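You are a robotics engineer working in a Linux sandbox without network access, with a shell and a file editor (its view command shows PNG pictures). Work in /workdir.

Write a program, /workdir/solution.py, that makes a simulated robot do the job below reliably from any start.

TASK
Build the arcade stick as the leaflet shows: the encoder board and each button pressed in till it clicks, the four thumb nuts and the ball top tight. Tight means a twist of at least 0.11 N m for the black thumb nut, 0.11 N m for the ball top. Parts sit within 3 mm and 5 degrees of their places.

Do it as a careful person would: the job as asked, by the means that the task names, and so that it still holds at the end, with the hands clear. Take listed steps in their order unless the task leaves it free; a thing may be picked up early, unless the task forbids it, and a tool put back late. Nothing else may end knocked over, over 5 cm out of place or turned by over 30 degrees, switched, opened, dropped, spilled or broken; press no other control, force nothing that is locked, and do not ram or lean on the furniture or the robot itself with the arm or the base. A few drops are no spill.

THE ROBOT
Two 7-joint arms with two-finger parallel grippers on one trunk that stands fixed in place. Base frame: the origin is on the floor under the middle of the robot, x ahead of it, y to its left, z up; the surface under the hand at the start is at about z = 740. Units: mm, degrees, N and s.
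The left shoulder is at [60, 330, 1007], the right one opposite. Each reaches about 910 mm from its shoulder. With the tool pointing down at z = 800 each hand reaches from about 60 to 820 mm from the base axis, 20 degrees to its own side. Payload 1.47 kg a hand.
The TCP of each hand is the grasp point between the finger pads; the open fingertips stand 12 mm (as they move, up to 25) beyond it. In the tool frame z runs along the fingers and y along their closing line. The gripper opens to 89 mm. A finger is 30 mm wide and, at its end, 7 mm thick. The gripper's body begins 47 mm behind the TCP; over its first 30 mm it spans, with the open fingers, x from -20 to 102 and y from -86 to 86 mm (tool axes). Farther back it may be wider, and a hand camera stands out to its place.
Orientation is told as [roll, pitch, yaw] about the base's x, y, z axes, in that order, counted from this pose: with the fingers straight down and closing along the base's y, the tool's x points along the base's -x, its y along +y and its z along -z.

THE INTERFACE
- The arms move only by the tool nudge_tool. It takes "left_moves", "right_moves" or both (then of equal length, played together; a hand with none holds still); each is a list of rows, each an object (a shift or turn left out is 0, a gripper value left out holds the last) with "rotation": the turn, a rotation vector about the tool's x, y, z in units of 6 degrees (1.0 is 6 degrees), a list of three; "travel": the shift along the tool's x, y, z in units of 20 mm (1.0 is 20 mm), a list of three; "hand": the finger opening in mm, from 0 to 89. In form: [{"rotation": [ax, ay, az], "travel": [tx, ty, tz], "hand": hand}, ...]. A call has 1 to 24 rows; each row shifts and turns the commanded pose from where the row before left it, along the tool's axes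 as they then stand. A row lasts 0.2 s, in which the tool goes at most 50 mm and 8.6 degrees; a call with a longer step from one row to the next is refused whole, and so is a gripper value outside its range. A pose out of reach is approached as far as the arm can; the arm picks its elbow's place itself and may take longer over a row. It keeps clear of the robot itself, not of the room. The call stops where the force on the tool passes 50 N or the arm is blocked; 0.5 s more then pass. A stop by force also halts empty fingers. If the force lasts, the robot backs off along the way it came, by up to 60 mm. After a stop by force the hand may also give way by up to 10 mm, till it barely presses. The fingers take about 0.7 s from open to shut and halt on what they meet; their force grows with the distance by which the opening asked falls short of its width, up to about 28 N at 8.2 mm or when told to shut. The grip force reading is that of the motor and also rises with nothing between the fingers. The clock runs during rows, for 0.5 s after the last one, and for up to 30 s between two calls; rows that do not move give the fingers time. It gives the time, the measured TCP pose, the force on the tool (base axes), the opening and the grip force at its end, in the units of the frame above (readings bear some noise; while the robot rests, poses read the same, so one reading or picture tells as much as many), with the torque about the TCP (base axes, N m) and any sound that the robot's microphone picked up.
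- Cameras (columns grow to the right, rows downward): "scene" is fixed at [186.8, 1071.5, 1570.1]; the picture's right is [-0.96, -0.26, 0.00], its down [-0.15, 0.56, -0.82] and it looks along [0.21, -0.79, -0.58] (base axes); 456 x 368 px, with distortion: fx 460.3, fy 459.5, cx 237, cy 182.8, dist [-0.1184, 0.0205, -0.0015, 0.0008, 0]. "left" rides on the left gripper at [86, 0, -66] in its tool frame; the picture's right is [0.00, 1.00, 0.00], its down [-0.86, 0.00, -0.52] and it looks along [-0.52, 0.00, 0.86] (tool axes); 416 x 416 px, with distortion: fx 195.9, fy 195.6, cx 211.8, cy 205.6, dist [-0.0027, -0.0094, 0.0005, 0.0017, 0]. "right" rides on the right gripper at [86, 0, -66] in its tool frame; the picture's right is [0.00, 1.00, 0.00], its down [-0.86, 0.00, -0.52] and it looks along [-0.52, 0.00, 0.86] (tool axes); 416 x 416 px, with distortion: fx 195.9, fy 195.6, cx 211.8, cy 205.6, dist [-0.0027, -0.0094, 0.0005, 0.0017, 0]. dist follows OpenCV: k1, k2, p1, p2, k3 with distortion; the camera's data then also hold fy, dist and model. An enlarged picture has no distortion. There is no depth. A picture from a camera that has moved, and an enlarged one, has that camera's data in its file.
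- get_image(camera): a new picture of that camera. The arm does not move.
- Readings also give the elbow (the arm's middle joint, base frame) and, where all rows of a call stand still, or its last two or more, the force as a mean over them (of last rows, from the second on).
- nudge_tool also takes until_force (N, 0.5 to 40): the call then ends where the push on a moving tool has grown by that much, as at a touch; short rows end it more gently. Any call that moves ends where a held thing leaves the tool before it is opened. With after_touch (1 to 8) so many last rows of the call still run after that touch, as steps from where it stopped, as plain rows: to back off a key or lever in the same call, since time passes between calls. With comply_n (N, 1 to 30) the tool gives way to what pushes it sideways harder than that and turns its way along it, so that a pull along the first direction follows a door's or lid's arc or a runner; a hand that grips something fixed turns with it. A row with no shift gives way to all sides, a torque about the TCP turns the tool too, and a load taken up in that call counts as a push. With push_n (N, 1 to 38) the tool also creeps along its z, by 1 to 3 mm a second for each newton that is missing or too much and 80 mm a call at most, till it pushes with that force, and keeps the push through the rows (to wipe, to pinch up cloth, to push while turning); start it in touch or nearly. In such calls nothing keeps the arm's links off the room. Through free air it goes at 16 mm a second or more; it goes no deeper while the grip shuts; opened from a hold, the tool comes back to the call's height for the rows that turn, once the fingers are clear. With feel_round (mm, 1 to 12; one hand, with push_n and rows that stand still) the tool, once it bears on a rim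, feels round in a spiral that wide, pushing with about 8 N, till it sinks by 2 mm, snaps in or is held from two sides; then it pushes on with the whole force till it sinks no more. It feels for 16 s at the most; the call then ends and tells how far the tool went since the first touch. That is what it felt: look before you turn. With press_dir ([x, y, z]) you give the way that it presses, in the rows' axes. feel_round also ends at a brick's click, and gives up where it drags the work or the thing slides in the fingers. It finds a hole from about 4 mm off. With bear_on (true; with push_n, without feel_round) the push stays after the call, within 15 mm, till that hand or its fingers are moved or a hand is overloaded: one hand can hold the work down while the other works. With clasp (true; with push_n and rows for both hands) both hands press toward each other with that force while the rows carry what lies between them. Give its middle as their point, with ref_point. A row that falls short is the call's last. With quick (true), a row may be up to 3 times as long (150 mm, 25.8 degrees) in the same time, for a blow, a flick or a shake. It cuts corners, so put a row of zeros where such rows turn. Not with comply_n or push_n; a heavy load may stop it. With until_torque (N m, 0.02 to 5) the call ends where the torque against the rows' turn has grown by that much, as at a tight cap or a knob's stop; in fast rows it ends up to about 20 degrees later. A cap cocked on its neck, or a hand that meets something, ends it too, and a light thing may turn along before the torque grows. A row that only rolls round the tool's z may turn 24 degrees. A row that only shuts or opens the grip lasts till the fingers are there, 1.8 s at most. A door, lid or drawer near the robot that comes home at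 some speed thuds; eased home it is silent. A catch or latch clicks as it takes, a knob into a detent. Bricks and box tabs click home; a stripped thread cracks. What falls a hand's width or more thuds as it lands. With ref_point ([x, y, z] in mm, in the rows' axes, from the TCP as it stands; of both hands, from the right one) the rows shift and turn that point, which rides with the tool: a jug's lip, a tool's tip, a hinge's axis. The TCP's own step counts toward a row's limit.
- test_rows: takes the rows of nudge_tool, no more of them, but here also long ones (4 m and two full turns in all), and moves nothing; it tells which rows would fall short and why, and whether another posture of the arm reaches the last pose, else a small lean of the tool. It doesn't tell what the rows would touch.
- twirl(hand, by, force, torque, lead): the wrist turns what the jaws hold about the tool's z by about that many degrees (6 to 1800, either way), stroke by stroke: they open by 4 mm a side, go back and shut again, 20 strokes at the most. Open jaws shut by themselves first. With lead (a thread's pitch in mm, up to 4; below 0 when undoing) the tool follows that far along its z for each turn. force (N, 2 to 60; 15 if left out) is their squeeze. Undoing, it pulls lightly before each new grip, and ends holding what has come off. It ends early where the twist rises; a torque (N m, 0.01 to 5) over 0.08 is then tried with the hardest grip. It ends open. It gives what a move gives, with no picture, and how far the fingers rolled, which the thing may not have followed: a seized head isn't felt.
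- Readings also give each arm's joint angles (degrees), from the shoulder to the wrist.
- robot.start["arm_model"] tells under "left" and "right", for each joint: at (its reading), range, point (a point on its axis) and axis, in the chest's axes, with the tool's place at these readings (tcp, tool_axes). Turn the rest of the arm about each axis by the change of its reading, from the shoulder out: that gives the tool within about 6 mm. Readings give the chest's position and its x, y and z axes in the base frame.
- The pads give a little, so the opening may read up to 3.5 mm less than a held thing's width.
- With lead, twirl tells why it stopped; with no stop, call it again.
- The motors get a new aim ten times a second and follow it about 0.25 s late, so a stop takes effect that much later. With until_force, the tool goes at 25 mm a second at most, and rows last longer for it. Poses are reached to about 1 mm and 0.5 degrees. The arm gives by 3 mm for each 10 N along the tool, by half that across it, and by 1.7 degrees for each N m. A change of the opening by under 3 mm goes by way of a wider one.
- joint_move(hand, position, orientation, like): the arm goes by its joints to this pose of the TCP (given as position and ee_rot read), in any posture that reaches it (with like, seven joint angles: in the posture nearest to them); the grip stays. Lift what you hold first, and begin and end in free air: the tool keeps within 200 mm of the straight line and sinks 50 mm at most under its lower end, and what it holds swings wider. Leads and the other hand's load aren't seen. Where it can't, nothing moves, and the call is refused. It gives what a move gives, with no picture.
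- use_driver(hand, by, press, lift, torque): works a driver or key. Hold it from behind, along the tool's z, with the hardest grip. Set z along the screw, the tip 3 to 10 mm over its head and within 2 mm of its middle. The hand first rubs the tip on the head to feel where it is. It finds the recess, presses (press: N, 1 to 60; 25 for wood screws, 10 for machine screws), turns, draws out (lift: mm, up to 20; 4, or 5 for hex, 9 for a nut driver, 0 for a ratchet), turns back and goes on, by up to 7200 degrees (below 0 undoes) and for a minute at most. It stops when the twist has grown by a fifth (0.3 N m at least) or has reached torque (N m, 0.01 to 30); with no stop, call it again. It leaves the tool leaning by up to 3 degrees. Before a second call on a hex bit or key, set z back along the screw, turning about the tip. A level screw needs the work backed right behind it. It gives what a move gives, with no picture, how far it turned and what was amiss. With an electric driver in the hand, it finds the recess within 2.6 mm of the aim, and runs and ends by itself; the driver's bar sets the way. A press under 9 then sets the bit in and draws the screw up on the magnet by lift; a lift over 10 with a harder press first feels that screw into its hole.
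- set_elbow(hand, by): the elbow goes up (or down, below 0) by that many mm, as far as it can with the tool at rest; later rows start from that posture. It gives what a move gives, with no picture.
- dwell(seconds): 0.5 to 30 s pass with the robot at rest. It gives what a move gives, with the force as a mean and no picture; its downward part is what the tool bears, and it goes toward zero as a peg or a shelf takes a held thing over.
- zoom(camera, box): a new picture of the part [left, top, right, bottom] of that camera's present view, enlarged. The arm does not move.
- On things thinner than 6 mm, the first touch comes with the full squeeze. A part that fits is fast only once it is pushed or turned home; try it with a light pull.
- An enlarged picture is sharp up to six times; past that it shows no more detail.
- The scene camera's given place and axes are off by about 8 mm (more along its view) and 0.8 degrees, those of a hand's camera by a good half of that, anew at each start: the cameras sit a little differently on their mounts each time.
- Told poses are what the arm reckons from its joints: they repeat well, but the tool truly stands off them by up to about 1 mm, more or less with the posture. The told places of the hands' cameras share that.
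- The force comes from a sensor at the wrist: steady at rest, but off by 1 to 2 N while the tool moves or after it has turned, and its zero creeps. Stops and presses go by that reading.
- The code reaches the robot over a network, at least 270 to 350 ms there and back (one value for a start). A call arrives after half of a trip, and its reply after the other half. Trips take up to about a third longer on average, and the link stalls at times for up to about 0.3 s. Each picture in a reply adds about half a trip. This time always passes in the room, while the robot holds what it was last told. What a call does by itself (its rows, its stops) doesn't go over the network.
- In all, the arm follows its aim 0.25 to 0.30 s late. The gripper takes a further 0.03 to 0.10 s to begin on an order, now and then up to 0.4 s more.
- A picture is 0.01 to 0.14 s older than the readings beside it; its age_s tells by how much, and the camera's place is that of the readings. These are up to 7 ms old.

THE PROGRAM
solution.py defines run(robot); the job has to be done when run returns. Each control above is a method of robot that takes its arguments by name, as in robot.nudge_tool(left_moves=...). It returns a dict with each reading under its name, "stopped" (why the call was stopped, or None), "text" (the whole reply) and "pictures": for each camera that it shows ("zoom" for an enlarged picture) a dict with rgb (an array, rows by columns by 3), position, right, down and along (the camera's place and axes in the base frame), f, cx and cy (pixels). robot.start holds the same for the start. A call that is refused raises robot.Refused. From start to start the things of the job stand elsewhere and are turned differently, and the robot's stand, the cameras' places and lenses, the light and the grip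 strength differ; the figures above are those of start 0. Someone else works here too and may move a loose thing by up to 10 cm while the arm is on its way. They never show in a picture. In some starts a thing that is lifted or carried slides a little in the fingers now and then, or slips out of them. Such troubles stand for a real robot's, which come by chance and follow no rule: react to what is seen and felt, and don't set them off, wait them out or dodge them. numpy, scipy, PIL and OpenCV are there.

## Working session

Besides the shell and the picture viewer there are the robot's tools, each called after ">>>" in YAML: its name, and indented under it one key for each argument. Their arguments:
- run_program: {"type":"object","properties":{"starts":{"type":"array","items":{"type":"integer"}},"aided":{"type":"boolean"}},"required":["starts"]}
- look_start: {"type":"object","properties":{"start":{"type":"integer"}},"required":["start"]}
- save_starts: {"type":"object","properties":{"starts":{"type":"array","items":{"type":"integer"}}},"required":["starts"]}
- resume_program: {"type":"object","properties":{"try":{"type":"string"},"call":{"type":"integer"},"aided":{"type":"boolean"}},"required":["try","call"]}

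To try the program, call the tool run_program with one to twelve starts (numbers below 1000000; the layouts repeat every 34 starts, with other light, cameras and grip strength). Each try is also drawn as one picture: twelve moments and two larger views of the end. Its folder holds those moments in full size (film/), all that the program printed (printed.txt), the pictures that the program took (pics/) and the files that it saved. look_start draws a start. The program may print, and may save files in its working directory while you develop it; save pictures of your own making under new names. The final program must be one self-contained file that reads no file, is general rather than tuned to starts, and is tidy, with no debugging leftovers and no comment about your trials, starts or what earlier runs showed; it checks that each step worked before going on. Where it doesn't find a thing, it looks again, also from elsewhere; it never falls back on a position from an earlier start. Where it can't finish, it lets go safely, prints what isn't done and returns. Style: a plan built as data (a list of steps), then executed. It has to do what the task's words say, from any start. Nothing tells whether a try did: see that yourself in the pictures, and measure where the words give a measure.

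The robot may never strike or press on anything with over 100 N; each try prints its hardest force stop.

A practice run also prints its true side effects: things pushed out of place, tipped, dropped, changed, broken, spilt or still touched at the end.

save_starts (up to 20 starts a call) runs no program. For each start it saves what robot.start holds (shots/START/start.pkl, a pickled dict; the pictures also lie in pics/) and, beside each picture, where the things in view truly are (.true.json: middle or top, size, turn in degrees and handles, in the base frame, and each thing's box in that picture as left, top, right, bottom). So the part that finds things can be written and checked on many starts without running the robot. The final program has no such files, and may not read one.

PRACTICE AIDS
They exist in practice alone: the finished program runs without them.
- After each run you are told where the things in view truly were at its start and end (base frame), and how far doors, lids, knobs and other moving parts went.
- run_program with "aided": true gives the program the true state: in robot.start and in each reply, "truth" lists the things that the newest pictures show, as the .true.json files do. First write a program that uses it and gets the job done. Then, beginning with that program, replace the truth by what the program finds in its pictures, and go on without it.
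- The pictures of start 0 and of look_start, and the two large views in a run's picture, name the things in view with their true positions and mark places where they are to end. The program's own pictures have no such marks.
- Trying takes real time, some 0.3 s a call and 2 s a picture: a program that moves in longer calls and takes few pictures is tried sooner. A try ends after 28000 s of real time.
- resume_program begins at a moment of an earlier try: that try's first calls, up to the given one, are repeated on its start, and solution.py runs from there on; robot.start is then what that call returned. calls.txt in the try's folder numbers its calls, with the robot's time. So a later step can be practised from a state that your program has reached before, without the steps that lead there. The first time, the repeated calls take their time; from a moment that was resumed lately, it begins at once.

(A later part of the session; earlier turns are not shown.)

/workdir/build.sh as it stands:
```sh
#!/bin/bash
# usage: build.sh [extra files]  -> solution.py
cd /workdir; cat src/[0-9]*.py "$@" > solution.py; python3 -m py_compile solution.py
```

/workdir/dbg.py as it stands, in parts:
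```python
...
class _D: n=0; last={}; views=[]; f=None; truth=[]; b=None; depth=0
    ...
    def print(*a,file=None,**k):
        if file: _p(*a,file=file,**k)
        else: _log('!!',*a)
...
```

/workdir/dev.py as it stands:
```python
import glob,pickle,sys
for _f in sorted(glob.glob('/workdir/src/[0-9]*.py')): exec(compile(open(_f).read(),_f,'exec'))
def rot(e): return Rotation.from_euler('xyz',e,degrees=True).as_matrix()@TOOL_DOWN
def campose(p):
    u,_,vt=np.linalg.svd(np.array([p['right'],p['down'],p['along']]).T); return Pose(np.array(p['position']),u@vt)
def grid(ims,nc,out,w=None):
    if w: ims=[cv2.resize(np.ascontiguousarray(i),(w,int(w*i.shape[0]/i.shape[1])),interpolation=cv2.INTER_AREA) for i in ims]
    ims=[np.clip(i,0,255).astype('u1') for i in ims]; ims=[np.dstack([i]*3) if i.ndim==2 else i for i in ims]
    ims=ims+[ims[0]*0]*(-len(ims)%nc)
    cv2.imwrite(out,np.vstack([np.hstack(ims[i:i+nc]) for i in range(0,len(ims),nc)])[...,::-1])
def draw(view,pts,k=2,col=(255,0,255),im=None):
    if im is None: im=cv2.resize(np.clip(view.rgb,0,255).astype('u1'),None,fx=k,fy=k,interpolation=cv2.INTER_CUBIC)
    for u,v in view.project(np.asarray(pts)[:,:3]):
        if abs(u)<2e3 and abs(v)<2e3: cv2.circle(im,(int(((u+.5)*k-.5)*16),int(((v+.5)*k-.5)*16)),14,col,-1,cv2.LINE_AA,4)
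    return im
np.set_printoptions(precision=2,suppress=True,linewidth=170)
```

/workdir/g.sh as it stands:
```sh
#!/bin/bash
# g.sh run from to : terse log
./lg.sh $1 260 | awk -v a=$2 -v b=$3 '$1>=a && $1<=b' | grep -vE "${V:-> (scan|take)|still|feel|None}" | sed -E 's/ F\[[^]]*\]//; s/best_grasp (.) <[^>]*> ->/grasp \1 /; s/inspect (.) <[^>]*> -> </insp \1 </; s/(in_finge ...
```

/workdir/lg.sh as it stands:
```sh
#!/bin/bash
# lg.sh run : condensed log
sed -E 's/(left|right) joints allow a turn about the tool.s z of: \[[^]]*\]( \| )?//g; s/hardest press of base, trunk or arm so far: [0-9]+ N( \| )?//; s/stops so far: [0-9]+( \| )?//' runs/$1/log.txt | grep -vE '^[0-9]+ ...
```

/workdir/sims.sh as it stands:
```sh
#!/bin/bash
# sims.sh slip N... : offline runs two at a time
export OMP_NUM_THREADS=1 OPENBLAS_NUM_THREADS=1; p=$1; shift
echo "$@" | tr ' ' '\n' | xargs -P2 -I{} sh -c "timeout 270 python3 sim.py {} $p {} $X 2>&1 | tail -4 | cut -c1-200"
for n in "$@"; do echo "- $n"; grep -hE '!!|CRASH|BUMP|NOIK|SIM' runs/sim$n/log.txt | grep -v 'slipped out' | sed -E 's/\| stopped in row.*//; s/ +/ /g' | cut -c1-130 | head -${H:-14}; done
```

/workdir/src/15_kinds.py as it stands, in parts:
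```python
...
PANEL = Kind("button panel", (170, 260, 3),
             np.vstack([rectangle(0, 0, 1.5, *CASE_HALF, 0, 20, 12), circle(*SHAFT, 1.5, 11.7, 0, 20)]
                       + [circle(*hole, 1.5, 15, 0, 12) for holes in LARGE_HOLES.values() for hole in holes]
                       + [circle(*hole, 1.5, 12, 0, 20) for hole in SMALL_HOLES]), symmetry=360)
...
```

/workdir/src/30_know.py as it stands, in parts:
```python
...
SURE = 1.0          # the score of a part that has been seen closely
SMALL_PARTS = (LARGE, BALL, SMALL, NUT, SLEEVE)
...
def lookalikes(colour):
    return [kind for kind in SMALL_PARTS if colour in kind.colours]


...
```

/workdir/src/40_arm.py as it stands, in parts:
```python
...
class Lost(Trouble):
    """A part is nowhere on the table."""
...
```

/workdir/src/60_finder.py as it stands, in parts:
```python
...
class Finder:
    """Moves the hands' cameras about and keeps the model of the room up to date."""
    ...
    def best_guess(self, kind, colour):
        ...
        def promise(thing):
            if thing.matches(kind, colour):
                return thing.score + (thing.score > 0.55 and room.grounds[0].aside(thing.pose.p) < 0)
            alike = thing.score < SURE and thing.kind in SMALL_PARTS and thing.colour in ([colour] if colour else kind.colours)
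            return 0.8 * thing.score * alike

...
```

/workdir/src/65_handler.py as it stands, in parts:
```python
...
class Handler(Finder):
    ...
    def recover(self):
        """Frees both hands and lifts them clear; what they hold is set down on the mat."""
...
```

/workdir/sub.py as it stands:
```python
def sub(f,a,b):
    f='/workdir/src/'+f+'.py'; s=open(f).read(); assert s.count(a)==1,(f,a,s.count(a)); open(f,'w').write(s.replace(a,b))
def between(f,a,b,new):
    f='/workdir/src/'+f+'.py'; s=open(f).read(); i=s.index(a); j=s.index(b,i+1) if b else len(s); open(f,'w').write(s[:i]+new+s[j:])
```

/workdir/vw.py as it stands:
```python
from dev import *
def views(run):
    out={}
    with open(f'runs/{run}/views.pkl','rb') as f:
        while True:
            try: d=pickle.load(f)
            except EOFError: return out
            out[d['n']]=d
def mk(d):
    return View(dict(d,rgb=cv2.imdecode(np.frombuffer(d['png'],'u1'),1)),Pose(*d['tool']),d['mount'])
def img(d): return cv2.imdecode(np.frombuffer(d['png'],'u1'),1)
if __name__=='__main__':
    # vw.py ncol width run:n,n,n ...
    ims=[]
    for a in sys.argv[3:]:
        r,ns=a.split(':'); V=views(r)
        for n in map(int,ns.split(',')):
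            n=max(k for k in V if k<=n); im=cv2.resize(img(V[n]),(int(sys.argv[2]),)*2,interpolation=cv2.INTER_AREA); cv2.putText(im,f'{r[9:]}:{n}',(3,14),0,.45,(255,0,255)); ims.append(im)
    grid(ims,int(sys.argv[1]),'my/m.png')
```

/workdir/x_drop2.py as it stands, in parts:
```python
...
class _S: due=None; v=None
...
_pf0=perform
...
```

View /workdir/my/m.png

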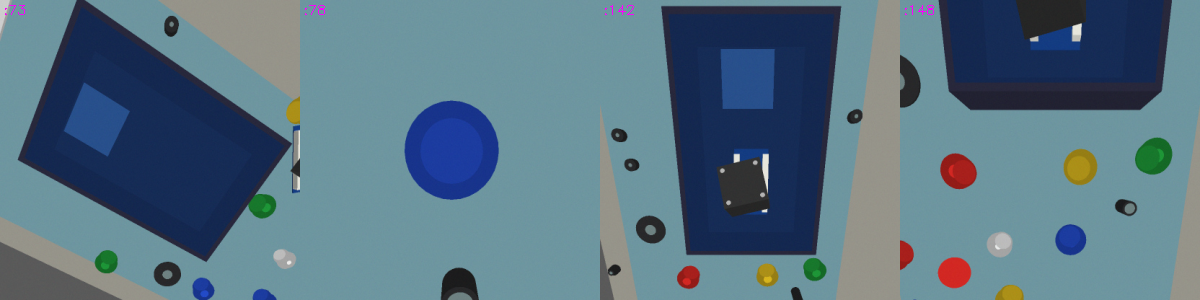

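```bash
cd /workdir && cat > e.py <<'E'
from sub import *
sub('60_finder','''            alike = thing.score < SURE and thing.kind in SMALL_PARTS and thing.colour in ([colour] if colour else kind.colours)
            return 0.8 * thing.score * alike''','''            alike = thing.kind in SMALL_PARTS and kind in lookalikes(thing.colour) and colour in ("", thing.colour)
            return 0.8 * thing.score * (alike and thing.score < SURE)''')
E
python3 e.py; cat >> x_drop2.py <<'E'
_sc=Finder.scan; _S.scans=0
def _s2(s,*a):
    _S.scans+=1
    if _S.scans>12: raise Lost('TEST gives up')
    return _sc(s,*a)
Finder.scan=_s2
def perform(b,s): _S.scans=0; _S.ok=(s.kind is PANEL and not _S.ok) or _pf0(b,s); b.recover(); return True
E
X=x_drop2.py H=22 ./sims.sh 0 19 23 2>&1 | cut -c1-110; ./build.sh dbg.py x_drop2.py
```

```text
19 171s sim 403s unseated: ['lever unit', 'button panel', 'shaft sleeve', 'dust washer', 'thumb nut', 'thumb n
23 190s sim 464s unseated: ['lever unit', 'button panel', 'shaft sleeve', 'dust washer', 'thumb nut', 'thumb n
- 19
66 101s !! TESTDROP encoder board
67 106s !! fit the encoder board at (0, -42): the encoder board is no longer in the hand
121 184s !! TESTDROP lever unit
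171 254s !! fit the lever unit at (-4, 78): TEST gives up
201 301s !! WTEST v0 z774.4 0.0 o 42.0 42.0
220 330s !! WTEST v3 z774.4 -2.0 o 42.0 42.0
239 359s !! WTEST v2 z774.4 0.0 o 42.0 42.0
256 387s !! WTEST v1 z774.4 -2.0 o 42.0 42.0
266 403s !! the arcade stick is built
- 23
67 102s !! TESTDROP encoder board
87 134s !! TESTDROP encoder board
158 242s !! TESTDROP lever unit
207 311s !! fit the lever unit at (-4, 78): TEST gives up
239 364s !! WTEST v3 z774.4 -2.0 o 42.0 42.0
256 391s !! WTEST v1 z774.4 -2.0 o 42.0 42.0
275 420s !! WTEST v2 z774.4 0.0 o 42.0 42.0
292 447s !! WTEST v0 z774.4 0.0 o 42.0 42.0
302 464s !! the arcade stick is built
```

```bash
cd /workdir && export OMP_NUM_THREADS=1 OPENBLAS_NUM_THREADS=1; W=140 V='still|feel|REFUSED|twirl' ./g.sh sim19 121 171 | head -12;  W=140 V='still|feel|REFUSED|twirl' ./g.sh sim23 158 200 | head -10; cat > t.py <<'E'
from ev import *
for run,n in (('sim19',130),('sim23',167)):
    V=views(run); n=max(k for k in V if k<=n); print(n,[t for t in V[n]['truth'] if 'lever' in t['name']])
E
python3 t.py; python3 vw.py 4 300 sim19:130,134 sim23:167,172
```

```text
121 184s !! TESTDROP lever unit
122 186s !! lever unit at (-4, 78): the lever unit has slipped out of the fingers
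122 186s > recover 
127 188s > scan -4.00 62.49 290.00
129 192s > scan 0 0 290
131 194s > scan -170 0 290
134 199s > scan 0 -200 290
136 202s > scan 0 200 290
143 212s inspect L <blue lever [374.3 197.8 764. ] t0 0.43> -> None 
143 212s > scan -170 -200 290
145 215s > scan -170 200 290
151 224s insp L <blue lever [374. 209. 780.7] t1 0.32> 
158 242s > carry L [429. 233. 843.7]y180.0t0
158 242s !! TESTDROP lever unit
159 247s !! lever unit at (-4, 78): the lever unit has slipped out of the fingers
159 247s > recover 
164 250s > scan -4.02 -30.50 290.00
166 253s > scan 0 0 290
168 255s > scan -170 0 290
172 261s > scan 0 -200 290
179 272s insp L <blue lever [374. 50.9 780.6] t1 0.33> 
179 272s > scan 0 200 290
129 [{'name': 'lever unit', 'centre': array([430.12, 151.17, 788.4 ]), 'tilt': 28}]
166 [{'name': 'lever unit', 'centre': array([425.47, 105.55, 788.4 ]), 'tilt': 28}]
```

View /workdir/my/m.png

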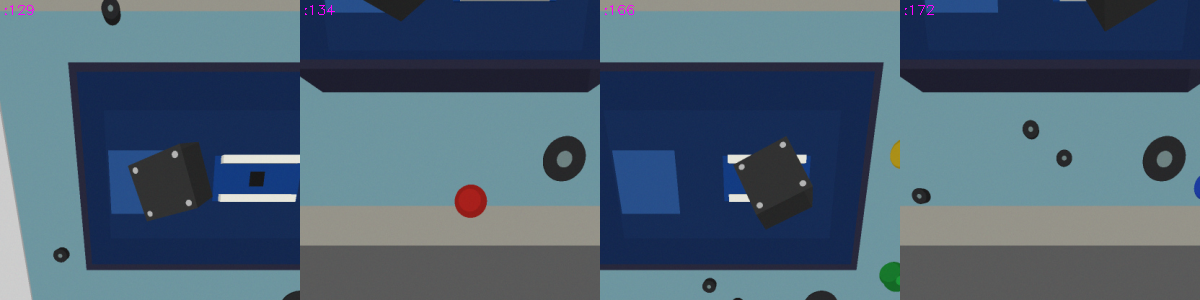

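```bash
cd /workdir && cp -r src src_v026 && ls && wc -l src/* && cat x_drop2.py && tail -5 solution.py
```

```text
__pycache__
bt.py
build.sh
dbg.py
dev.py
ds.py
e.py
ev.py
f.sh
fake.py
g.sh
lg.sh
mont.py
my
pics
runs
shots
sim.py
sims.sh
sm.py
solution.py
src
src_v019
src_v024
src_v025
src_v026
start0
sub.py
t.py
v.py
vw.py
x1.py
x2.py
x_ball.py
x_clasp.py
x_data.py
x_drop.py
x_drop2.py
x_flip.py
x_hand.py
x_rest.py
x_self.py
xbase.py
xlib.py
    13 src/00_head.py
    23 src/05_kit.py
   130 src/10_geom.py
    20 src/12_block.py
   125 src/15_kinds.py
    92 src/20_view.py
    66 src/25_find.py
   245 src/30_know.py
   246 src/40_arm.py
   226 src/45_room.py
   183 src/50_grasp.py
   232 src/60_finder.py
   238 src/65_handler.py
   251 src/70_builder.py
    96 src/80_plan.py
  2186 total

# practice only: flat washer picks, then board and lever let go in mid-carry
_rng=np.random.default_rng(); _left={BOARD:2,LEVER:3}
class _S: due=None; v=None
_carry,_play,_grip=Handler.carry,Arm.play,Arm.grip
def _c(s,arm,pose):
    k=arm.held.kind; d=norm((pose.p-arm.aim.p)[:2])
    _S.due=_rng.uniform(30,d+70) if _left.get(k) and d>100 else None
    try: return _carry(s,arm,pose)
    finally: _S.due=None
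def _p2(a,rows,aim=None,**o):
    if a.held and _S.due is not None:
        for i,r in enumerate(rows):
            _S.due-=20*norm(vec(*r.get('travel',[0])))
            if _S.due<0 and i<18:
                _S.due=None; _left[a.held.kind]-=1; _log('!! TESTDROP',a.held.kind.name)
                rows=rows[:i]+[q|{'hand':min(89,a.opening+14)} for q in (rows[i:]+[{}]*3)[:2]]+[{},{'travel':[0,0,-2]},{'travel':[0,0,-1]},{'hand':0}]; aim=None; break
    return _play(a,rows,aim,**o)
def _g(a,o):
    if o or _S.v is None: return _grip(a,o)
    v,_S.v=_S.v,None; z=a.pose.p[2]; aim=a.aim
    if v&1: a.play([{},{},{'hand':39. if v&2 else 0.}],push_n=8)
    else: _grip(a,39 if v&2 else 0)
    o1,z1=a.opening,a.pose.p[2]
    if v&2: a.go(a.aim+Z*4,step=2); _grip(a,0)
    _log(f'!! WTEST v{v} z{z:.1f} {z1-z:.1f} o {o1} {a.opening}')
Handler.carry,Arm.play,Arm.grip=_c,_p2,_g
def _w(b,step):
    for v in [None]+list(_rng.permutation(4)):
        try:
            t=b.find(WASHER,''); _S.v=v if t.pose.p[2]<754 else None
            b.set_down(b.pick(t))
        except Trouble as e: _log('!!',e); b.recover()
PLAN[4:]=[Step('washer test',(_w,))]
_pf0=perform
def perform(b,s): return _pf0(b,s) or s.kind is BOARD
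_sc=Finder.scan; _S.scans=0
def _s2(s,*a):
    _S.scans+=1
    if _S.scans>12: raise Lost('TEST gives up')
    return _sc(s,*a)
Finder.scan=_s2
def perform(b,s): _S.scans=0; _S.ok=(s.kind is PANEL and not _S.ok) or _pf0(b,s); b.recover(); return True
    _S.scans+=1
    if _S.scans>12: raise Lost('TEST gives up')
    return _sc(s,*a)
Finder.scan=_s2
def perform(b,s): _S.scans=0; _S.ok=(s.kind is PANEL and not _S.ok) or _pf0(b,s); b.recover(); return True
```

>>> run_program:
  starts: [18,19,20,23,25,26,27,29,30,31,0,1]
  aided: true

```text
start 18: the program ran to its end; ended at 1774 s after 712 calls; force stops 0; side effects: none; picture: runs/026_start18/film.png
truly, at the start (base frame, mm): lever unit middle [612.0, -176.0, 786.0], turned 5.0 degrees; button panel middle [408.0, 395.0, 774.0], turned 0.0 degrees; shaft sleeve middle [507.0, -119.0, 767.0], turned -6.0 degrees; dust washer middle [286.0, -5.0, 764.0], turned -90.0 degrees; encoder board middle [536.0, -225.0, 765.0], turned -90.0 degrees; black thumb nut middle [262.0, 124.0, 758.0], turned 38.0 degrees; black thumb nut middle [272.0, 87.0, 758.0], turned -146.0 degrees; black thumb nut middle [206.0, -83.0, 747.0], turned 115.0 degrees; black thumb nut middle [564.0, 146.0, 758.0], turned -106.0 degrees; large button middle [340.0, -302.0, 764.0], turned -33.0 degrees; large button middle [531.0, -70.0, 764.0], turned -113.0 degrees; large button middle [458.0, -80.0, 764.0], turned -90.0 degrees; large button middle [379.0, -227.0, 764.0], turned -59.0 degrees; large button middle [253.0, -172.0, 764.0], turned -89.0 degrees; large button middle [335.0, -84.0, 764.0], turned 98.0 degrees; large button middle [259.0, -247.0, 764.0], turned 36.0 degrees
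truly, at the end (base frame, mm): lever unit middle [319.0, -187.0, 777.0], turned 61.0 degrees; button panel middle [408.0, 395.0, 774.0], turned 0.0 degrees; shaft sleeve middle [507.0, -119.0, 767.0], turned -6.0 degrees; dust washer middle [453.0, -84.0, 752.0], turned -75.0 degrees; encoder board middle [536.0, -225.0, 765.0], turned -90.0 degrees; black thumb nut middle [262.0, 124.0, 758.0], turned 38.0 degrees; black thumb nut middle [272.0, 87.0, 758.0], turned -146.0 degrees; black thumb nut middle [206.0, -83.0, 747.0], turned 115.0 degrees; black thumb nut middle [564.0, 146.0, 758.0], turned -106.0 degrees; large button middle [340.0, -302.0, 764.0], turned -33.0 degrees; large button middle [531.0, -70.0, 764.0], turned -113.0 degrees; large button middle [500.0, -84.0, 764.0], turned -99.0 degrees; large button middle [379.0, -227.0, 764.0], turned -59.0 degrees; large button middle [253.0, -172.0, 764.0], turned -89.0 degrees; large button middle [335.0, -84.0, 764.0], turned 98.0 degrees; large button middle [259.0, -247.0, 764.0], turned 36.0 degrees

start 19: the program ran to its end; ended at 2162 s after 984 calls; force stops 0; side effects: none; picture: runs/026_start19/film.png
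truly, at the start (base frame, mm): lever unit middle [547.0, -79.0, 797.0], turned -133.0 degrees; button panel middle [408.0, 395.0, 774.0], turned 0.0 degrees; shaft sleeve middle [481.0, -130.0, 767.0], turned 161.0 degrees; dust washer middle [286.0, -5.0, 764.0], turned -90.0 degrees; encoder board middle [360.0, -96.0, 759.0], turned 117.0 degrees; black thumb nut middle [351.0, 275.0, 758.0], turned 52.0 degrees; black thumb nut middle [604.0, 106.0, 747.0], turned -75.0 degrees; black thumb nut middle [574.0, -5.0, 758.0], turned -40.0 degrees; black thumb nut middle [572.0, 206.0, 758.0], turned -52.0 degrees; large button middle [371.0, -178.0, 764.0], turned 0.0 degrees; large button middle [563.0, -337.0, 755.0], turned -29.0 degrees; large button middle [249.0, -99.0, 764.0], turned 164.0 degrees; large button middle [436.0, -271.0, 764.0], turned 99.0 degrees; large button middle [254.0, -323.0, 755.0], turned 179.0 degrees; large button middle [245.0, 89.0, 764.0], turned 163.0 degrees; large button middle [247.0, -161.0, 764.0], turned -41.0 degrees
truly, at the end (base frame, mm): lever unit middle [317.0, -122.0, 777.0], turned 61.0 degrees; button panel middle [408.0, 395.0, 774.0], turned 0.0 degrees; shaft sleeve middle [481.0, -130.0, 767.0], turned 161.0 degrees; dust washer middle [468.0, -201.0, 752.0], turned -75.0 degrees; encoder board middle [389.0, -45.0, 786.0], turned 90.0 degrees; black thumb nut middle [351.0, 275.0, 758.0], turned 52.0 degrees; black thumb nut middle [604.0, 106.0, 747.0], turned -75.0 degrees; black thumb nut middle [574.0, -5.0, 758.0], turned -40.0 degrees; black thumb nut middle [572.0, 206.0, 758.0], turned -52.0 degrees; large button middle [371.0, -178.0, 764.0], turned 0.0 degrees; large button middle [563.0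, -337.0, 755.0], turned -29.0 degrees; large button middle [249.0, -99.0, 764.0], turned 164.0 degrees; large button middle [436.0, -271.0, 764.0], turned 99.0 degrees; large button middle [254.0, -323.0, 755.0], turned 179.0 degrees; large button middle [245.0, 89.0, 764.0], turned 163.0 degrees; large button middle [247.0, -161.0, 764.0], turned -41.0 degrees

start 20: the program ran to its end; ended at 1126 s after 255 calls; force stops 0; side effects: none; picture: runs/026_start20/film.png
truly, at the start (base frame, mm): lever unit middle [533.0, -150.0, 797.0], turned -90.0 degrees; button panel middle [408.0, 345.0, 774.0], turned 0.0 degrees; shaft sleeve middle [271.0, -220.0, 767.0], turned 157.0 degrees; dust washer middle [286.0, -55.0, 764.0], turned -90.0 degrees; encoder board middle [621.0, -263.0, 751.0], turned -5.0 degrees; black thumb nut middle [269.0, 327.0, 758.0], turned 82.0 degrees; black thumb nut middle [560.0, 105.0, 758.0], turned -26.0 degrees; black thumb nut middle [206.0, -119.0, 747.0], turned 173.0 degrees; black thumb nut middle [545.0, 241.0, 758.0], turned -175.0 degrees; large button middle [259.0, 37.0, 764.0], turned 164.0 degrees; large button middle [447.0, -113.0, 764.0], turned 116.0 degrees; large button middle [568.0, -80.0, 764.0], turned -94.0 degrees; large button middle [360.0, -343.0, 764.0], turned 126.0 degrees; large button middle [483.0, -303.0, 764.0], turned -96.0 degrees; large button middle [470.0, -200.0, 764.0], turned -10.0 degrees; large button middle [324.0, -217.0, 764.0], turned -137.0 degrees
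truly, at the end (base frame, mm): lever unit middle [440.0, 144.0, 812.0], turned -87.0 degrees; button panel middle [408.0, 345.0, 774.0], turned 0.0 degrees; shaft sleeve middle [271.0, -220.0, 767.0], turned 157.0 degrees; dust washer middle [293.0, -135.0, 752.0], turned -90.0 degrees; encoder board middle [621.0, -263.0, 751.0], turned -5.0 degrees; black thumb nut middle [269.0, 327.0, 758.0], turned 82.0 degrees; black thumb nut middle [560.0, 105.0, 758.0], turned -26.0 degrees; black thumb nut middle [206.0, -119.0, 747.0], turned 173.0 degrees; black thumb nut middle [545.0, 241.0, 758.0], turned -175.0 degrees; large button middle [259.0, 37.0, 764.0], turned 164.0 degrees; large button middle [447.0, -113.0, 764.0], turned 116.0 degrees; large button middle [568.0, -80.0, 764.0], turned -94.0 degrees; large button middle [360.0, -343.0, 764.0], turned 126.0 degrees; large button middle [483.0, -303.0, 764.0], turned -96.0 degrees; large button middle [470.0, -200.0, 764.0], turned -10.0 degrees; large button middle [324.0, -217.0, 764.0], turned -137.0 degrees

start 23: the program ran to its end; ended at 1183 s after 283 calls; force stops 0; side effects: none; picture: runs/026_start23/film.png
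truly, at the start (base frame, mm): lever unit middle [531.0, -31.0, 797.0], turned 98.0 degrees; button panel middle [408.0, 445.0, 774.0], turned 0.0 degrees; shaft sleeve middle [279.0, -167.0, 767.0], turned -128.0 degrees; dust washer middle [286.0, 45.0, 764.0], turned -90.0 degrees; encoder board middle [599.0, -185.0, 754.0], turned -52.0 degrees; black thumb nut middle [313.0, 179.0, 758.0], turned -11.0 degrees; black thumb nut middle [287.0, 146.0, 758.0], turned 150.0 degrees; black thumb nut middle [461.0, 335.0, 758.0], turned 177.0 degrees; black thumb nut middle [250.0, 298.0, 758.0], turned -65.0 degrees; large button middle [326.0, -39.0, 764.0], turned 78.0 degrees; large button middle [386.0, -61.0, 764.0], turned 138.0 degrees; large button middle [458.0, -30.0, 764.0], turned -90.0 degrees; large button middle [507.0, -211.0, 764.0], turned -116.0 degrees; large button middle [265.0, -100.0, 764.0], turned 71.0 degrees; large button middle [339.0, -125.0, 764.0], turned 22.0 degrees; large button middle [260.0, -9.0, 764.0], turned 173.0 degrees
truly, at the end (base frame, mm): lever unit middle [567.0, -9.0, 772.0], turned 95.0 degrees; button panel middle [408.0, 445.0, 774.0], turned 0.0 degrees; shaft sleeve middle [279.0, -167.0, 767.0], turned -128.0 degrees; dust washer middle [422.0, -135.0, 752.0], turned -90.0 degrees; encoder board middle [472.0, -60.0, 772.0], turned -84.0 degrees; black thumb nut middle [313.0, 179.0, 758.0], turned -11.0 degrees; black thumb nut middle [287.0, 146.0, 758.0], turned 150.0 degrees; black thumb nut middle [461.0, 335.0, 758.0], turned 177.0 degrees; black thumb nut middle [250.0, 298.0, 758.0], turned -65.0 degrees; large button middle [326.0, -39.0, 764.0], turned 78.0 degrees; large button middle [386.0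, -61.0, 764.0], turned 138.0 degrees; large button middle [455.0, -30.0, 764.0], turned -92.0 degrees; large button middle [507.0, -211.0, 764.0], turned -116.0 degrees; large button middle [265.0, -100.0, 764.0], turned 71.0 degrees; large button middle [339.0, -125.0, 764.0], turned 22.0 degrees; large button middle [260.0, -9.0, 764.0], turned 173.0 degrees

start 25: the program ran to its end; ended at 1203 s after 305 calls; force stops 1, the hardest at 50 N; side effects: none; picture: runs/026_start25/film.png
truly, at the start (base frame, mm): lever unit middle [583.0, -150.0, 797.0], turned -90.0 degrees; button panel middle [458.0, 345.0, 774.0], turned 0.0 degrees; shaft sleeve middle [597.0, -31.0, 767.0], turned 29.0 degrees; dust washer middle [336.0, -55.0, 764.0], turned -90.0 degrees; encoder board middle [665.0, -252.0, 749.0], turned -107.0 degrees; black thumb nut middle [351.0, 29.0, 758.0], turned -37.0 degrees; black thumb nut middle [274.0, 213.0, 747.0], turned 126.0 degrees; black thumb nut middle [351.0, -102.0, 758.0], turned -163.0 degrees; black thumb nut middle [598.0, 31.0, 758.0], turned -107.0 degrees; large button middle [313.0, -282.0, 764.0], turned -4.0 degrees; large button middle [389.0, -343.0, 764.0], turned 22.0 degrees; large button middle [556.0, -375.0, 753.0], turned -93.0 degrees; large button middle [619.0, -387.0, 755.0], turned 162.0 degrees; large button middle [294.0, -114.0, 764.0], turned -61.0 degrees; large button middle [289.0, 6.0, 764.0], turned -8.0 degrees; large button middle [476.0, -278.0, 764.0], turned 39.0 degrees
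truly, at the end (base frame, mm): lever unit middle [495.0, 18.0, 781.0], turned 98.0 degrees; button panel middle [458.0, 345.0, 774.0], turned 0.0 degrees; shaft sleeve middle [597.0, -31.0, 767.0], turned 29.0 degrees; dust washer middle [458.0, -137.0, 752.0], turned -75.0 degrees; encoder board middle [654.0, -131.0, 755.0], turned -62.0 degrees; black thumb nut middle [351.0, 29.0, 758.0], turned -37.0 degrees; black thumb nut middle [274.0, 213.0, 747.0], turned 126.0 degrees; black thumb nut middle [351.0, -102.0, 758.0], turned -163.0 degrees; black thumb nut middle [598.0, 31.0, 758.0], turned -107.0 degrees; large button middle [313.0, -282.0, 764.0], turned -4.0 degrees; large button middle [389.0, -343.0, 764.0], turned 22.0 degrees; large button middle [556.0, -375.0, 753.0], turned -93.0 degrees; large button middle [619.0, -387.0, 755.0], turned 162.0 degrees; large button middle [294.0, -114.0, 764.0], turned -61.0 degrees; large button middle [289.0, 6.0, 764.0], turned -8.0 degrees; large button middle [476.0, -278.0, 764.0], turned 39.0 degrees

start 26: the program ran to its end; ended at 806 s after 323 calls; force stops 0; side effects: none; picture: runs/026_start26/film.png
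truly, at the start (base frame, mm): lever unit middle [551.0, -161.0, 797.0], turned 24.0 degrees; button panel middle [408.0, 395.0, 774.0], turned 0.0 degrees; shaft sleeve middle [252.0, 109.0, 767.0], turned 28.0 degrees; dust washer middle [286.0, -5.0, 764.0], turned -90.0 degrees; encoder board middle [449.0, -299.0, 754.0], turned -62.0 degrees; black thumb nut middle [251.0, 68.0, 758.0], turned -133.0 degrees; black thumb nut middle [203.0, 314.0, 748.0], turned -66.0 degrees; black thumb nut middle [546.0, 132.0, 758.0], turned -66.0 degrees; black thumb nut middle [483.0, 267.0, 758.0], turned -91.0 degrees; large button middle [421.0, -85.0, 764.0], turned -114.0 degrees; large button middle [516.0, -330.0, 753.0], turned 179.0 degrees; large button middle [440.0, -156.0, 764.0], turned -93.0 degrees; large button middle [624.0, -163.0, 753.0], turned 98.0 degrees; large button middle [311.0, -121.0, 764.0], turned 30.0 degrees; large button middle [272.0, -62.0, 764.0], turned -163.0 degrees; large button middle [361.0, -298.0, 764.0], turned 117.0 degrees
truly, at the end (base frame, mm): lever unit middle [429.0, 183.0, 802.0], turned 0.0 degrees; button panel middle [433.0, 105.0, 807.0], turned -90.0 degrees; shaft sleeve middle [252.0, 109.0, 767.0], turned 28.0 degrees; dust washer middle [505.0, -86.0, 752.0], turned -75.0 degrees; encoder board middle [433.0, 63.0, 767.0], turned -90.0 degrees; black thumb nut middle [251.0, 68.0, 758.0], turned -133.0 degrees; black thumb nut middle [203.0, 314.0, 748.0], turned -66.0 degrees; black thumb nut middle [546.0, 132.0, 758.0], turned -66.0 degrees; black thumb nut middle [483.0, 267.0, 758.0], turned -91.0 degrees; large button middle [421.0, -85.0, 764.0], turned -114.0 degrees; large button middle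 [516.0, -330.0, 753.0], turned 179.0 degrees; large button middle [440.0, -156.0, 764.0], turned -93.0 degrees; large button middle [624.0, -163.0, 753.0], turned 98.0 degrees; large button middle [311.0, -121.0, 764.0], turned 30.0 degrees; large button middle [272.0, -62.0, 764.0], turned -163.0 degrees; large button middle [361.0, -298.0, 764.0], turned 117.0 degrees

start 27: the program ran to its end; ended at 1188 s after 420 calls; force stops 0; side effects: none; picture: runs/026_start27/film.png
truly, at the start (base frame, mm): lever unit middle [583.0, -200.0, 797.0], turned -90.0 degrees; button panel middle [458.0, 295.0, 774.0], turned 0.0 degrees; shaft sleeve middle [608.0, -69.0, 767.0], turned -3.0 degrees; dust washer middle [336.0, -105.0, 764.0], turned -90.0 degrees; encoder board middle [683.0, -257.0, 749.0], turned 156.0 degrees; black thumb nut middle [433.0, 197.0, 758.0], turned 166.0 degrees; black thumb nut middle [272.0, 212.0, 747.0], turned -164.0 degrees; black thumb nut middle [308.0, 12.0, 758.0], turned -87.0 degrees; black thumb nut middle [311.0, 158.0, 758.0], turned 134.0 degrees; large button middle [318.0, -174.0, 764.0], turned -164.0 degrees; large button middle [654.0, -385.0, 755.0], turned 94.0 degrees; large button middle [514.0, -339.0, 764.0], turned 3.0 degrees; large button middle [450.0, -324.0, 764.0], turned -11.0 degrees; large button middle [501.0, -424.0, 753.0], turned -96.0 degrees; large button middle [391.0, -230.0, 764.0], turned -34.0 degrees; large button middle [560.0, -279.0, 764.0], turned -157.0 degrees
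truly, at the end (base frame, mm): lever unit middle [479.0, 84.0, 802.0], turned -90.0 degrees; button panel middle [482.0, 6.0, 807.0], turned -90.0 degrees; shaft sleeve middle [608.0, -69.0, 767.0], turned -3.0 degrees; dust washer middle [457.0, -187.0, 752.0], turned -75.0 degrees; encoder board middle [683.0, -257.0, 749.0], turned 156.0 degrees; black thumb nut middle [433.0, 197.0, 758.0], turned 166.0 degrees; black thumb nut middle [272.0, 212.0, 747.0], turned -164.0 degrees; black thumb nut middle [308.0, 12.0, 758.0], turned -87.0 degrees; black thumb nut middle [311.0, 158.0, 758.0], turned 134.0 degrees; large button middle [318.0, -174.0, 764.0], turned -164.0 degrees; large button middle [654.0, -385.0, 755.0], turned 94.0 degrees; large button middle [514.0, -339.0, 764.0], turned 3.0 degrees; large button middle [450.0, -324.0, 764.0], turned -11.0 degrees; large button middle [501.0, -424.0, 753.0], turned -96.0 degrees; large button middle [391.0, -230.0, 764.0], turned -34.0 degrees; large button middle [560.0, -279.0, 764.0], turned -157.0 degrees

start 29: the program ran to its end; ended at 1481 s after 670 calls; force stops 0; side effects: none; picture: runs/026_start29/film.png
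truly, at the start (base frame, mm): lever unit middle [553.0, -83.0, 797.0], turned 18.0 degrees; button panel middle [408.0, 395.0, 774.0], turned 0.0 degrees; shaft sleeve middle [346.0, -148.0, 767.0], turned -171.0 degrees; dust washer middle [286.0, -5.0, 764.0], turned -90.0 degrees; encoder board middle [542.0, -208.0, 765.0], turned -139.0 degrees; black thumb nut middle [295.0, 198.0, 758.0], turned 117.0 degrees; black thumb nut middle [205.0, 231.0, 747.0], turned 9.0 degrees; black thumb nut middle [551.0, 248.0, 758.0], turned 167.0 degrees; black thumb nut middle [390.0, 279.0, 758.0], turned 66.0 degrees; large button middle [447.0, -209.0, 764.0], turned -178.0 degrees; large button middle [390.0, -212.0, 764.0], turned -75.0 degrees; large button middle [392.0, -352.0, 753.0], turned 169.0 degrees; large button middle [304.0, -321.0, 753.0], turned 159.0 degrees; large button middle [251.0, -182.0, 764.0], turned -68.0 degrees; large button middle [557.0, -1.0, 764.0], turned -9.0 degrees; large button middle [539.0, -334.0, 753.0], turned 140.0 degrees
truly, at the end (base frame, mm): lever unit middle [429.0, 183.0, 802.0], turned 0.0 degrees; button panel middle [432.0, 105.0, 807.0], turned -90.0 degrees; shaft sleeve middle [346.0, -148.0, 767.0], turned -171.0 degrees; dust washer middle [293.0, -102.0, 752.0], turned -74.0 degrees; encoder board middle [433.0, 63.0, 767.0], turned -90.0 degrees; black thumb nut middle [295.0, 198.0, 758.0], turned 117.0 degrees; black thumb nut middle [205.0, 231.0, 747.0], turned 9.0 degrees; black thumb nut middle [551.0, 248.0, 758.0], turned 167.0 degrees; black thumb nut middle [390.0, 279.0, 758.0], turned 66.0 degrees; large button middle [447.0, -209.0, 764.0], turned -178.0 degrees; large button middle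 [390.0, -212.0, 764.0], turned -75.0 degrees; large button middle [392.0, -352.0, 753.0], turned 169.0 degrees; large button middle [304.0, -321.0, 753.0], turned 159.0 degrees; large button middle [251.0, -182.0, 764.0], turned -68.0 degrees; large button middle [557.0, -1.0, 764.0], turned -9.0 degrees; large button middle [539.0, -334.0, 753.0], turned 140.0 degrees

start 30: the program ran to its end; ended at 1363 s after 448 calls; force stops 0; side effects: none; picture: runs/026_start30/film.png
truly, at the start (base frame, mm): lever unit middle [533.0, -100.0, 797.0], turned -90.0 degrees; button panel middle [408.0, 395.0, 774.0], turned 0.0 degrees; shaft sleeve middle [548.0, -19.0, 767.0], turned 97.0 degrees; dust washer middle [286.0, -5.0, 764.0], turned -90.0 degrees; encoder board middle [536.0, -225.0, 765.0], turned -90.0 degrees; black thumb nut middle [244.0, 312.0, 758.0], turned -117.0 degrees; black thumb nut middle [359.0, -55.0, 758.0], turned 8.0 degrees; black thumb nut middle [227.0, -97.0, 747.0], turned -26.0 degrees; black thumb nut middle [254.0, 60.0, 758.0], turned -179.0 degrees; large button middle [332.0, -109.0, 764.0], turned 110.0 degrees; large button middle [398.0, -194.0, 764.0], turned 159.0 degrees; large button middle [468.0, -139.0, 764.0], turned 96.0 degrees; large button middle [253.0, -154.0, 764.0], turned 92.0 degrees; large button middle [415.0, -293.0, 764.0], turned -34.0 degrees; large button middle [615.0, -183.0, 753.0], turned 30.0 degrees; large button middle [342.0, -323.0, 753.0], turned -76.0 degrees
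truly, at the end (base frame, mm): lever unit middle [429.0, 183.0, 802.0], turned -90.0 degrees; button panel middle [434.0, 105.0, 807.0], turned -90.0 degrees; shaft sleeve middle [548.0, -19.0, 767.0], turned 97.0 degrees; dust washer middle [520.0, -83.0, 752.0], turned -75.0 degrees; encoder board middle [536.0, -225.0, 765.0], turned -90.0 degrees; black thumb nut middle [244.0, 312.0, 758.0], turned -117.0 degrees; black thumb nut middle [359.0, -55.0, 758.0], turned 8.0 degrees; black thumb nut middle [254.0, 60.0, 758.0], turned -179.0 degrees; large button middle [332.0, -109.0, 764.0], turned 110.0 degrees; large button middle [398.0, -194.0, 764.0], turned 159.0 degrees; large button middle [468.0, -139.0, 764.0], turned 96.0 degrees; large button middle [253.0, -154.0, 764.0], turned 92.0 degrees; large button middle [415.0, -293.0, 764.0], turned -34.0 degrees; large button middle [615.0, -183.0, 753.0], turned 30.0 degrees; large button middle [342.0, -323.0, 753.0], turned -76.0 degrees; large button middle [539.0, -324.0, 753.0], turned 147.0 degrees

start 31: the program ran to its end; ended at 2255 s after 972 calls; force stops 1, the hardest at 50 N; side effects: none; picture: runs/026_start31/film.png
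truly, at the start (base frame, mm): lever unit middle [583.0, -150.0, 797.0], turned -90.0 degrees; button panel middle [458.0, 345.0, 774.0], turned 0.0 degrees; shaft sleeve middle [534.0, 235.0, 767.0], turned 80.0 degrees; dust washer middle [336.0, -55.0, 764.0], turned -90.0 degrees; encoder board middle [678.0, -225.0, 749.0], turned -161.0 degrees; black thumb nut middle [599.0, 243.0, 758.0], turned -54.0 degrees; black thumb nut middle [303.0, -121.0, 758.0], turned 126.0 degrees; black thumb nut middle [311.0, 289.0, 758.0], turned -22.0 degrees; black thumb nut middle [432.0, 209.0, 758.0], turned -105.0 degrees; large button middle [295.0, -341.0, 764.0], turned -178.0 degrees; large button middle [555.0, -242.0, 764.0], turned 96.0 degrees; large button middle [361.0, -206.0, 764.0], turned -126.0 degrees; large button middle [357.0, -133.0, 764.0], turned 88.0 degrees; large button middle [296.0, -170.0, 764.0], turned -88.0 degrees; large button middle [609.0, -81.0, 764.0], turned 165.0 degrees; large button middle [588.0, -320.0, 764.0], turned -106.0 degrees
truly, at the end (base frame, mm): lever unit middle [416.0, -141.0, 777.0], turned 62.0 degrees; button panel middle [458.0, 345.0, 774.0], turned 0.0 degrees; shaft sleeve middle [534.0, 235.0, 767.0], turned 80.0 degrees; dust washer middle [333.0, -274.0, 752.0], turned -107.0 degrees; encoder board middle [678.0, -225.0, 749.0], turned -161.0 degrees; black thumb nut middle [599.0, 243.0, 758.0], turned -54.0 degrees; black thumb nut middle [303.0, -121.0, 758.0], turned 126.0 degrees; black thumb nut middle [311.0, 289.0, 758.0], turned -22.0 degrees; black thumb nut middle [432.0, 209.0, 758.0], turned -105.0 degrees; large button middle [295.0, -341.0, 764.0], turned -178.0 degrees; large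 button middle [555.0, -242.0, 764.0], turned 96.0 degrees; large button middle [361.0, -206.0, 764.0], turned -126.0 degrees; large button middle [357.0, -133.0, 764.0], turned 88.0 degrees; large button middle [296.0, -170.0, 764.0], turned -88.0 degrees; large button middle [609.0, -81.0, 764.0], turned 165.0 degrees; large button middle [588.0, -320.0, 764.0], turned -106.0 degrees

start 0: the program ran to its end; ended at 1041 s after 366 calls; force stops 0; side effects: none; picture: runs/026_start0/film.png
truly, at the start (base frame, mm): lever unit middle [490.0, -123.0, 797.0], turned 179.0 degrees; button panel middle [408.0, 345.0, 774.0], turned 0.0 degrees; shaft sleeve middle [544.0, -144.0, 767.0], turned 50.0 degrees; dust washer middle [286.0, -55.0, 764.0], turned -90.0 degrees; encoder board middle [573.0, -233.0, 754.0], turned 146.0 degrees; black thumb nut middle [327.0, -132.0, 758.0], turned 131.0 degrees; black thumb nut middle [248.0, 231.0, 758.0], turned -62.0 degrees; black thumb nut middle [390.0, 218.0, 758.0], turned 42.0 degrees; black thumb nut middle [545.0, -27.0, 758.0], turned -96.0 degrees; large button middle [273.0, -140.0, 764.0], turned 61.0 degrees; large button middle [574.0, -354.0, 764.0], turned 80.0 degrees; large button middle [405.0, -118.0, 764.0], turned 134.0 degrees; large button middle [370.0, -390.0, 753.0], turned -177.0 degrees; large button middle [501.0, -313.0, 764.0], turned -153.0 degrees; large button middle [494.0, -374.0, 753.0], turned -81.0 degrees; large button middle [383.0, -223.0, 764.0], turned -32.0 degrees
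truly, at the end (base frame, mm): lever unit middle [429.0, 133.0, 802.0], turned 180.0 degrees; button panel middle [433.0, 55.0, 807.0], turned -90.0 degrees; shaft sleeve middle [544.0, -144.0, 767.0], turned 50.0 degrees; dust washer middle [454.0, -186.0, 752.0], turned -76.0 degrees; encoder board middle [573.0, -233.0, 754.0], turned 146.0 degrees; black thumb nut middle [327.0, -132.0, 758.0], turned 131.0 degrees; black thumb nut middle [248.0, 231.0, 758.0], turned -62.0 degrees; black thumb nut middle [390.0, 218.0, 758.0], turned 43.0 degrees; black thumb nut middle [545.0, -27.0, 758.0], turned -96.0 degrees; large button middle [273.0, -140.0, 764.0], turned 61.0 degrees; large button middle [574.0, -354.0, 764.0], turned 80.0 degrees; large button middle [405.0, -118.0, 764.0], turned 134.0 degrees; large button middle [370.0, -390.0, 753.0], turned -177.0 degrees; large button middle [501.0, -313.0, 764.0], turned -153.0 degrees; large button middle [494.0, -374.0, 753.0], turned -81.0 degrees; large button middle [383.0, -223.0, 764.0], turned -32.0 degrees

start 1: the program ran to its end; ended at 1298 s after 455 calls; force stops 0; side effects: none; picture: runs/026_start1/film.png
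truly, at the start (base frame, mm): lever unit middle [527.0, -146.0, 797.0], turned -161.0 degrees; button panel middle [458.0, 345.0, 774.0], turned 0.0 degrees; shaft sleeve middle [526.0, 227.0, 767.0], turned -7.0 degrees; dust washer middle [336.0, -55.0, 764.0], turned -90.0 degrees; encoder board middle [609.0, -333.0, 753.0], turned -126.0 degrees; black thumb nut middle [279.0, 277.0, 747.0], turned 163.0 degrees; black thumb nut middle [368.0, 27.0, 758.0], turned 77.0 degrees; black thumb nut middle [314.0, 51.0, 758.0], turned 88.0 degrees; black thumb nut middle [325.0, -134.0, 758.0], turned 131.0 degrees; large button middle [609.0, -28.0, 764.0], turned 14.0 degrees; large button middle [388.0, -258.0, 764.0], turned -94.0 degrees; large button middle [626.0, -213.0, 764.0], turned 163.0 degrees; large button middle [534.0, -227.0, 764.0], turned -16.0 degrees; large button middle [454.0, -379.0, 753.0], turned -35.0 degrees; large button middle [429.0, -315.0, 764.0], turned 127.0 degrees; large button middle [261.0, -229.0, 755.0], turned 122.0 degrees
truly, at the end (base frame, mm): lever unit middle [480.0, 134.0, 802.0], turned -180.0 degrees; button panel middle [483.0, 55.0, 807.0], turned -90.0 degrees; shaft sleeve middle [526.0, 227.0, 767.0], turned -7.0 degrees; dust washer middle [475.0, -156.0, 752.0], turned -74.0 degrees; encoder board middle [609.0, -333.0, 753.0], turned -126.0 degrees; black thumb nut middle [279.0, 277.0, 747.0], turned 163.0 degrees; black thumb nut middle [368.0, 27.0, 758.0], turned 77.0 degrees; black thumb nut middle [314.0, 51.0, 758.0], turned 88.0 degrees; black thumb nut middle [325.0, -134.0, 758.0], turned 131.0 degrees; large button middle [609.0, -28.0, 764.0], turned 14.0 degrees; large button middle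 [388.0, -258.0, 764.0], turned -94.0 degrees; large button middle [626.0, -213.0, 764.0], turned 163.0 degrees; large button middle [534.0, -227.0, 764.0], turned -16.0 degrees; large button middle [454.0, -379.0, 753.0], turned -35.0 degrees; large button middle [429.0, -315.0, 764.0], turned 127.0 degrees; large button middle [261.0, -229.0, 755.0], turned 122.0 degrees
```

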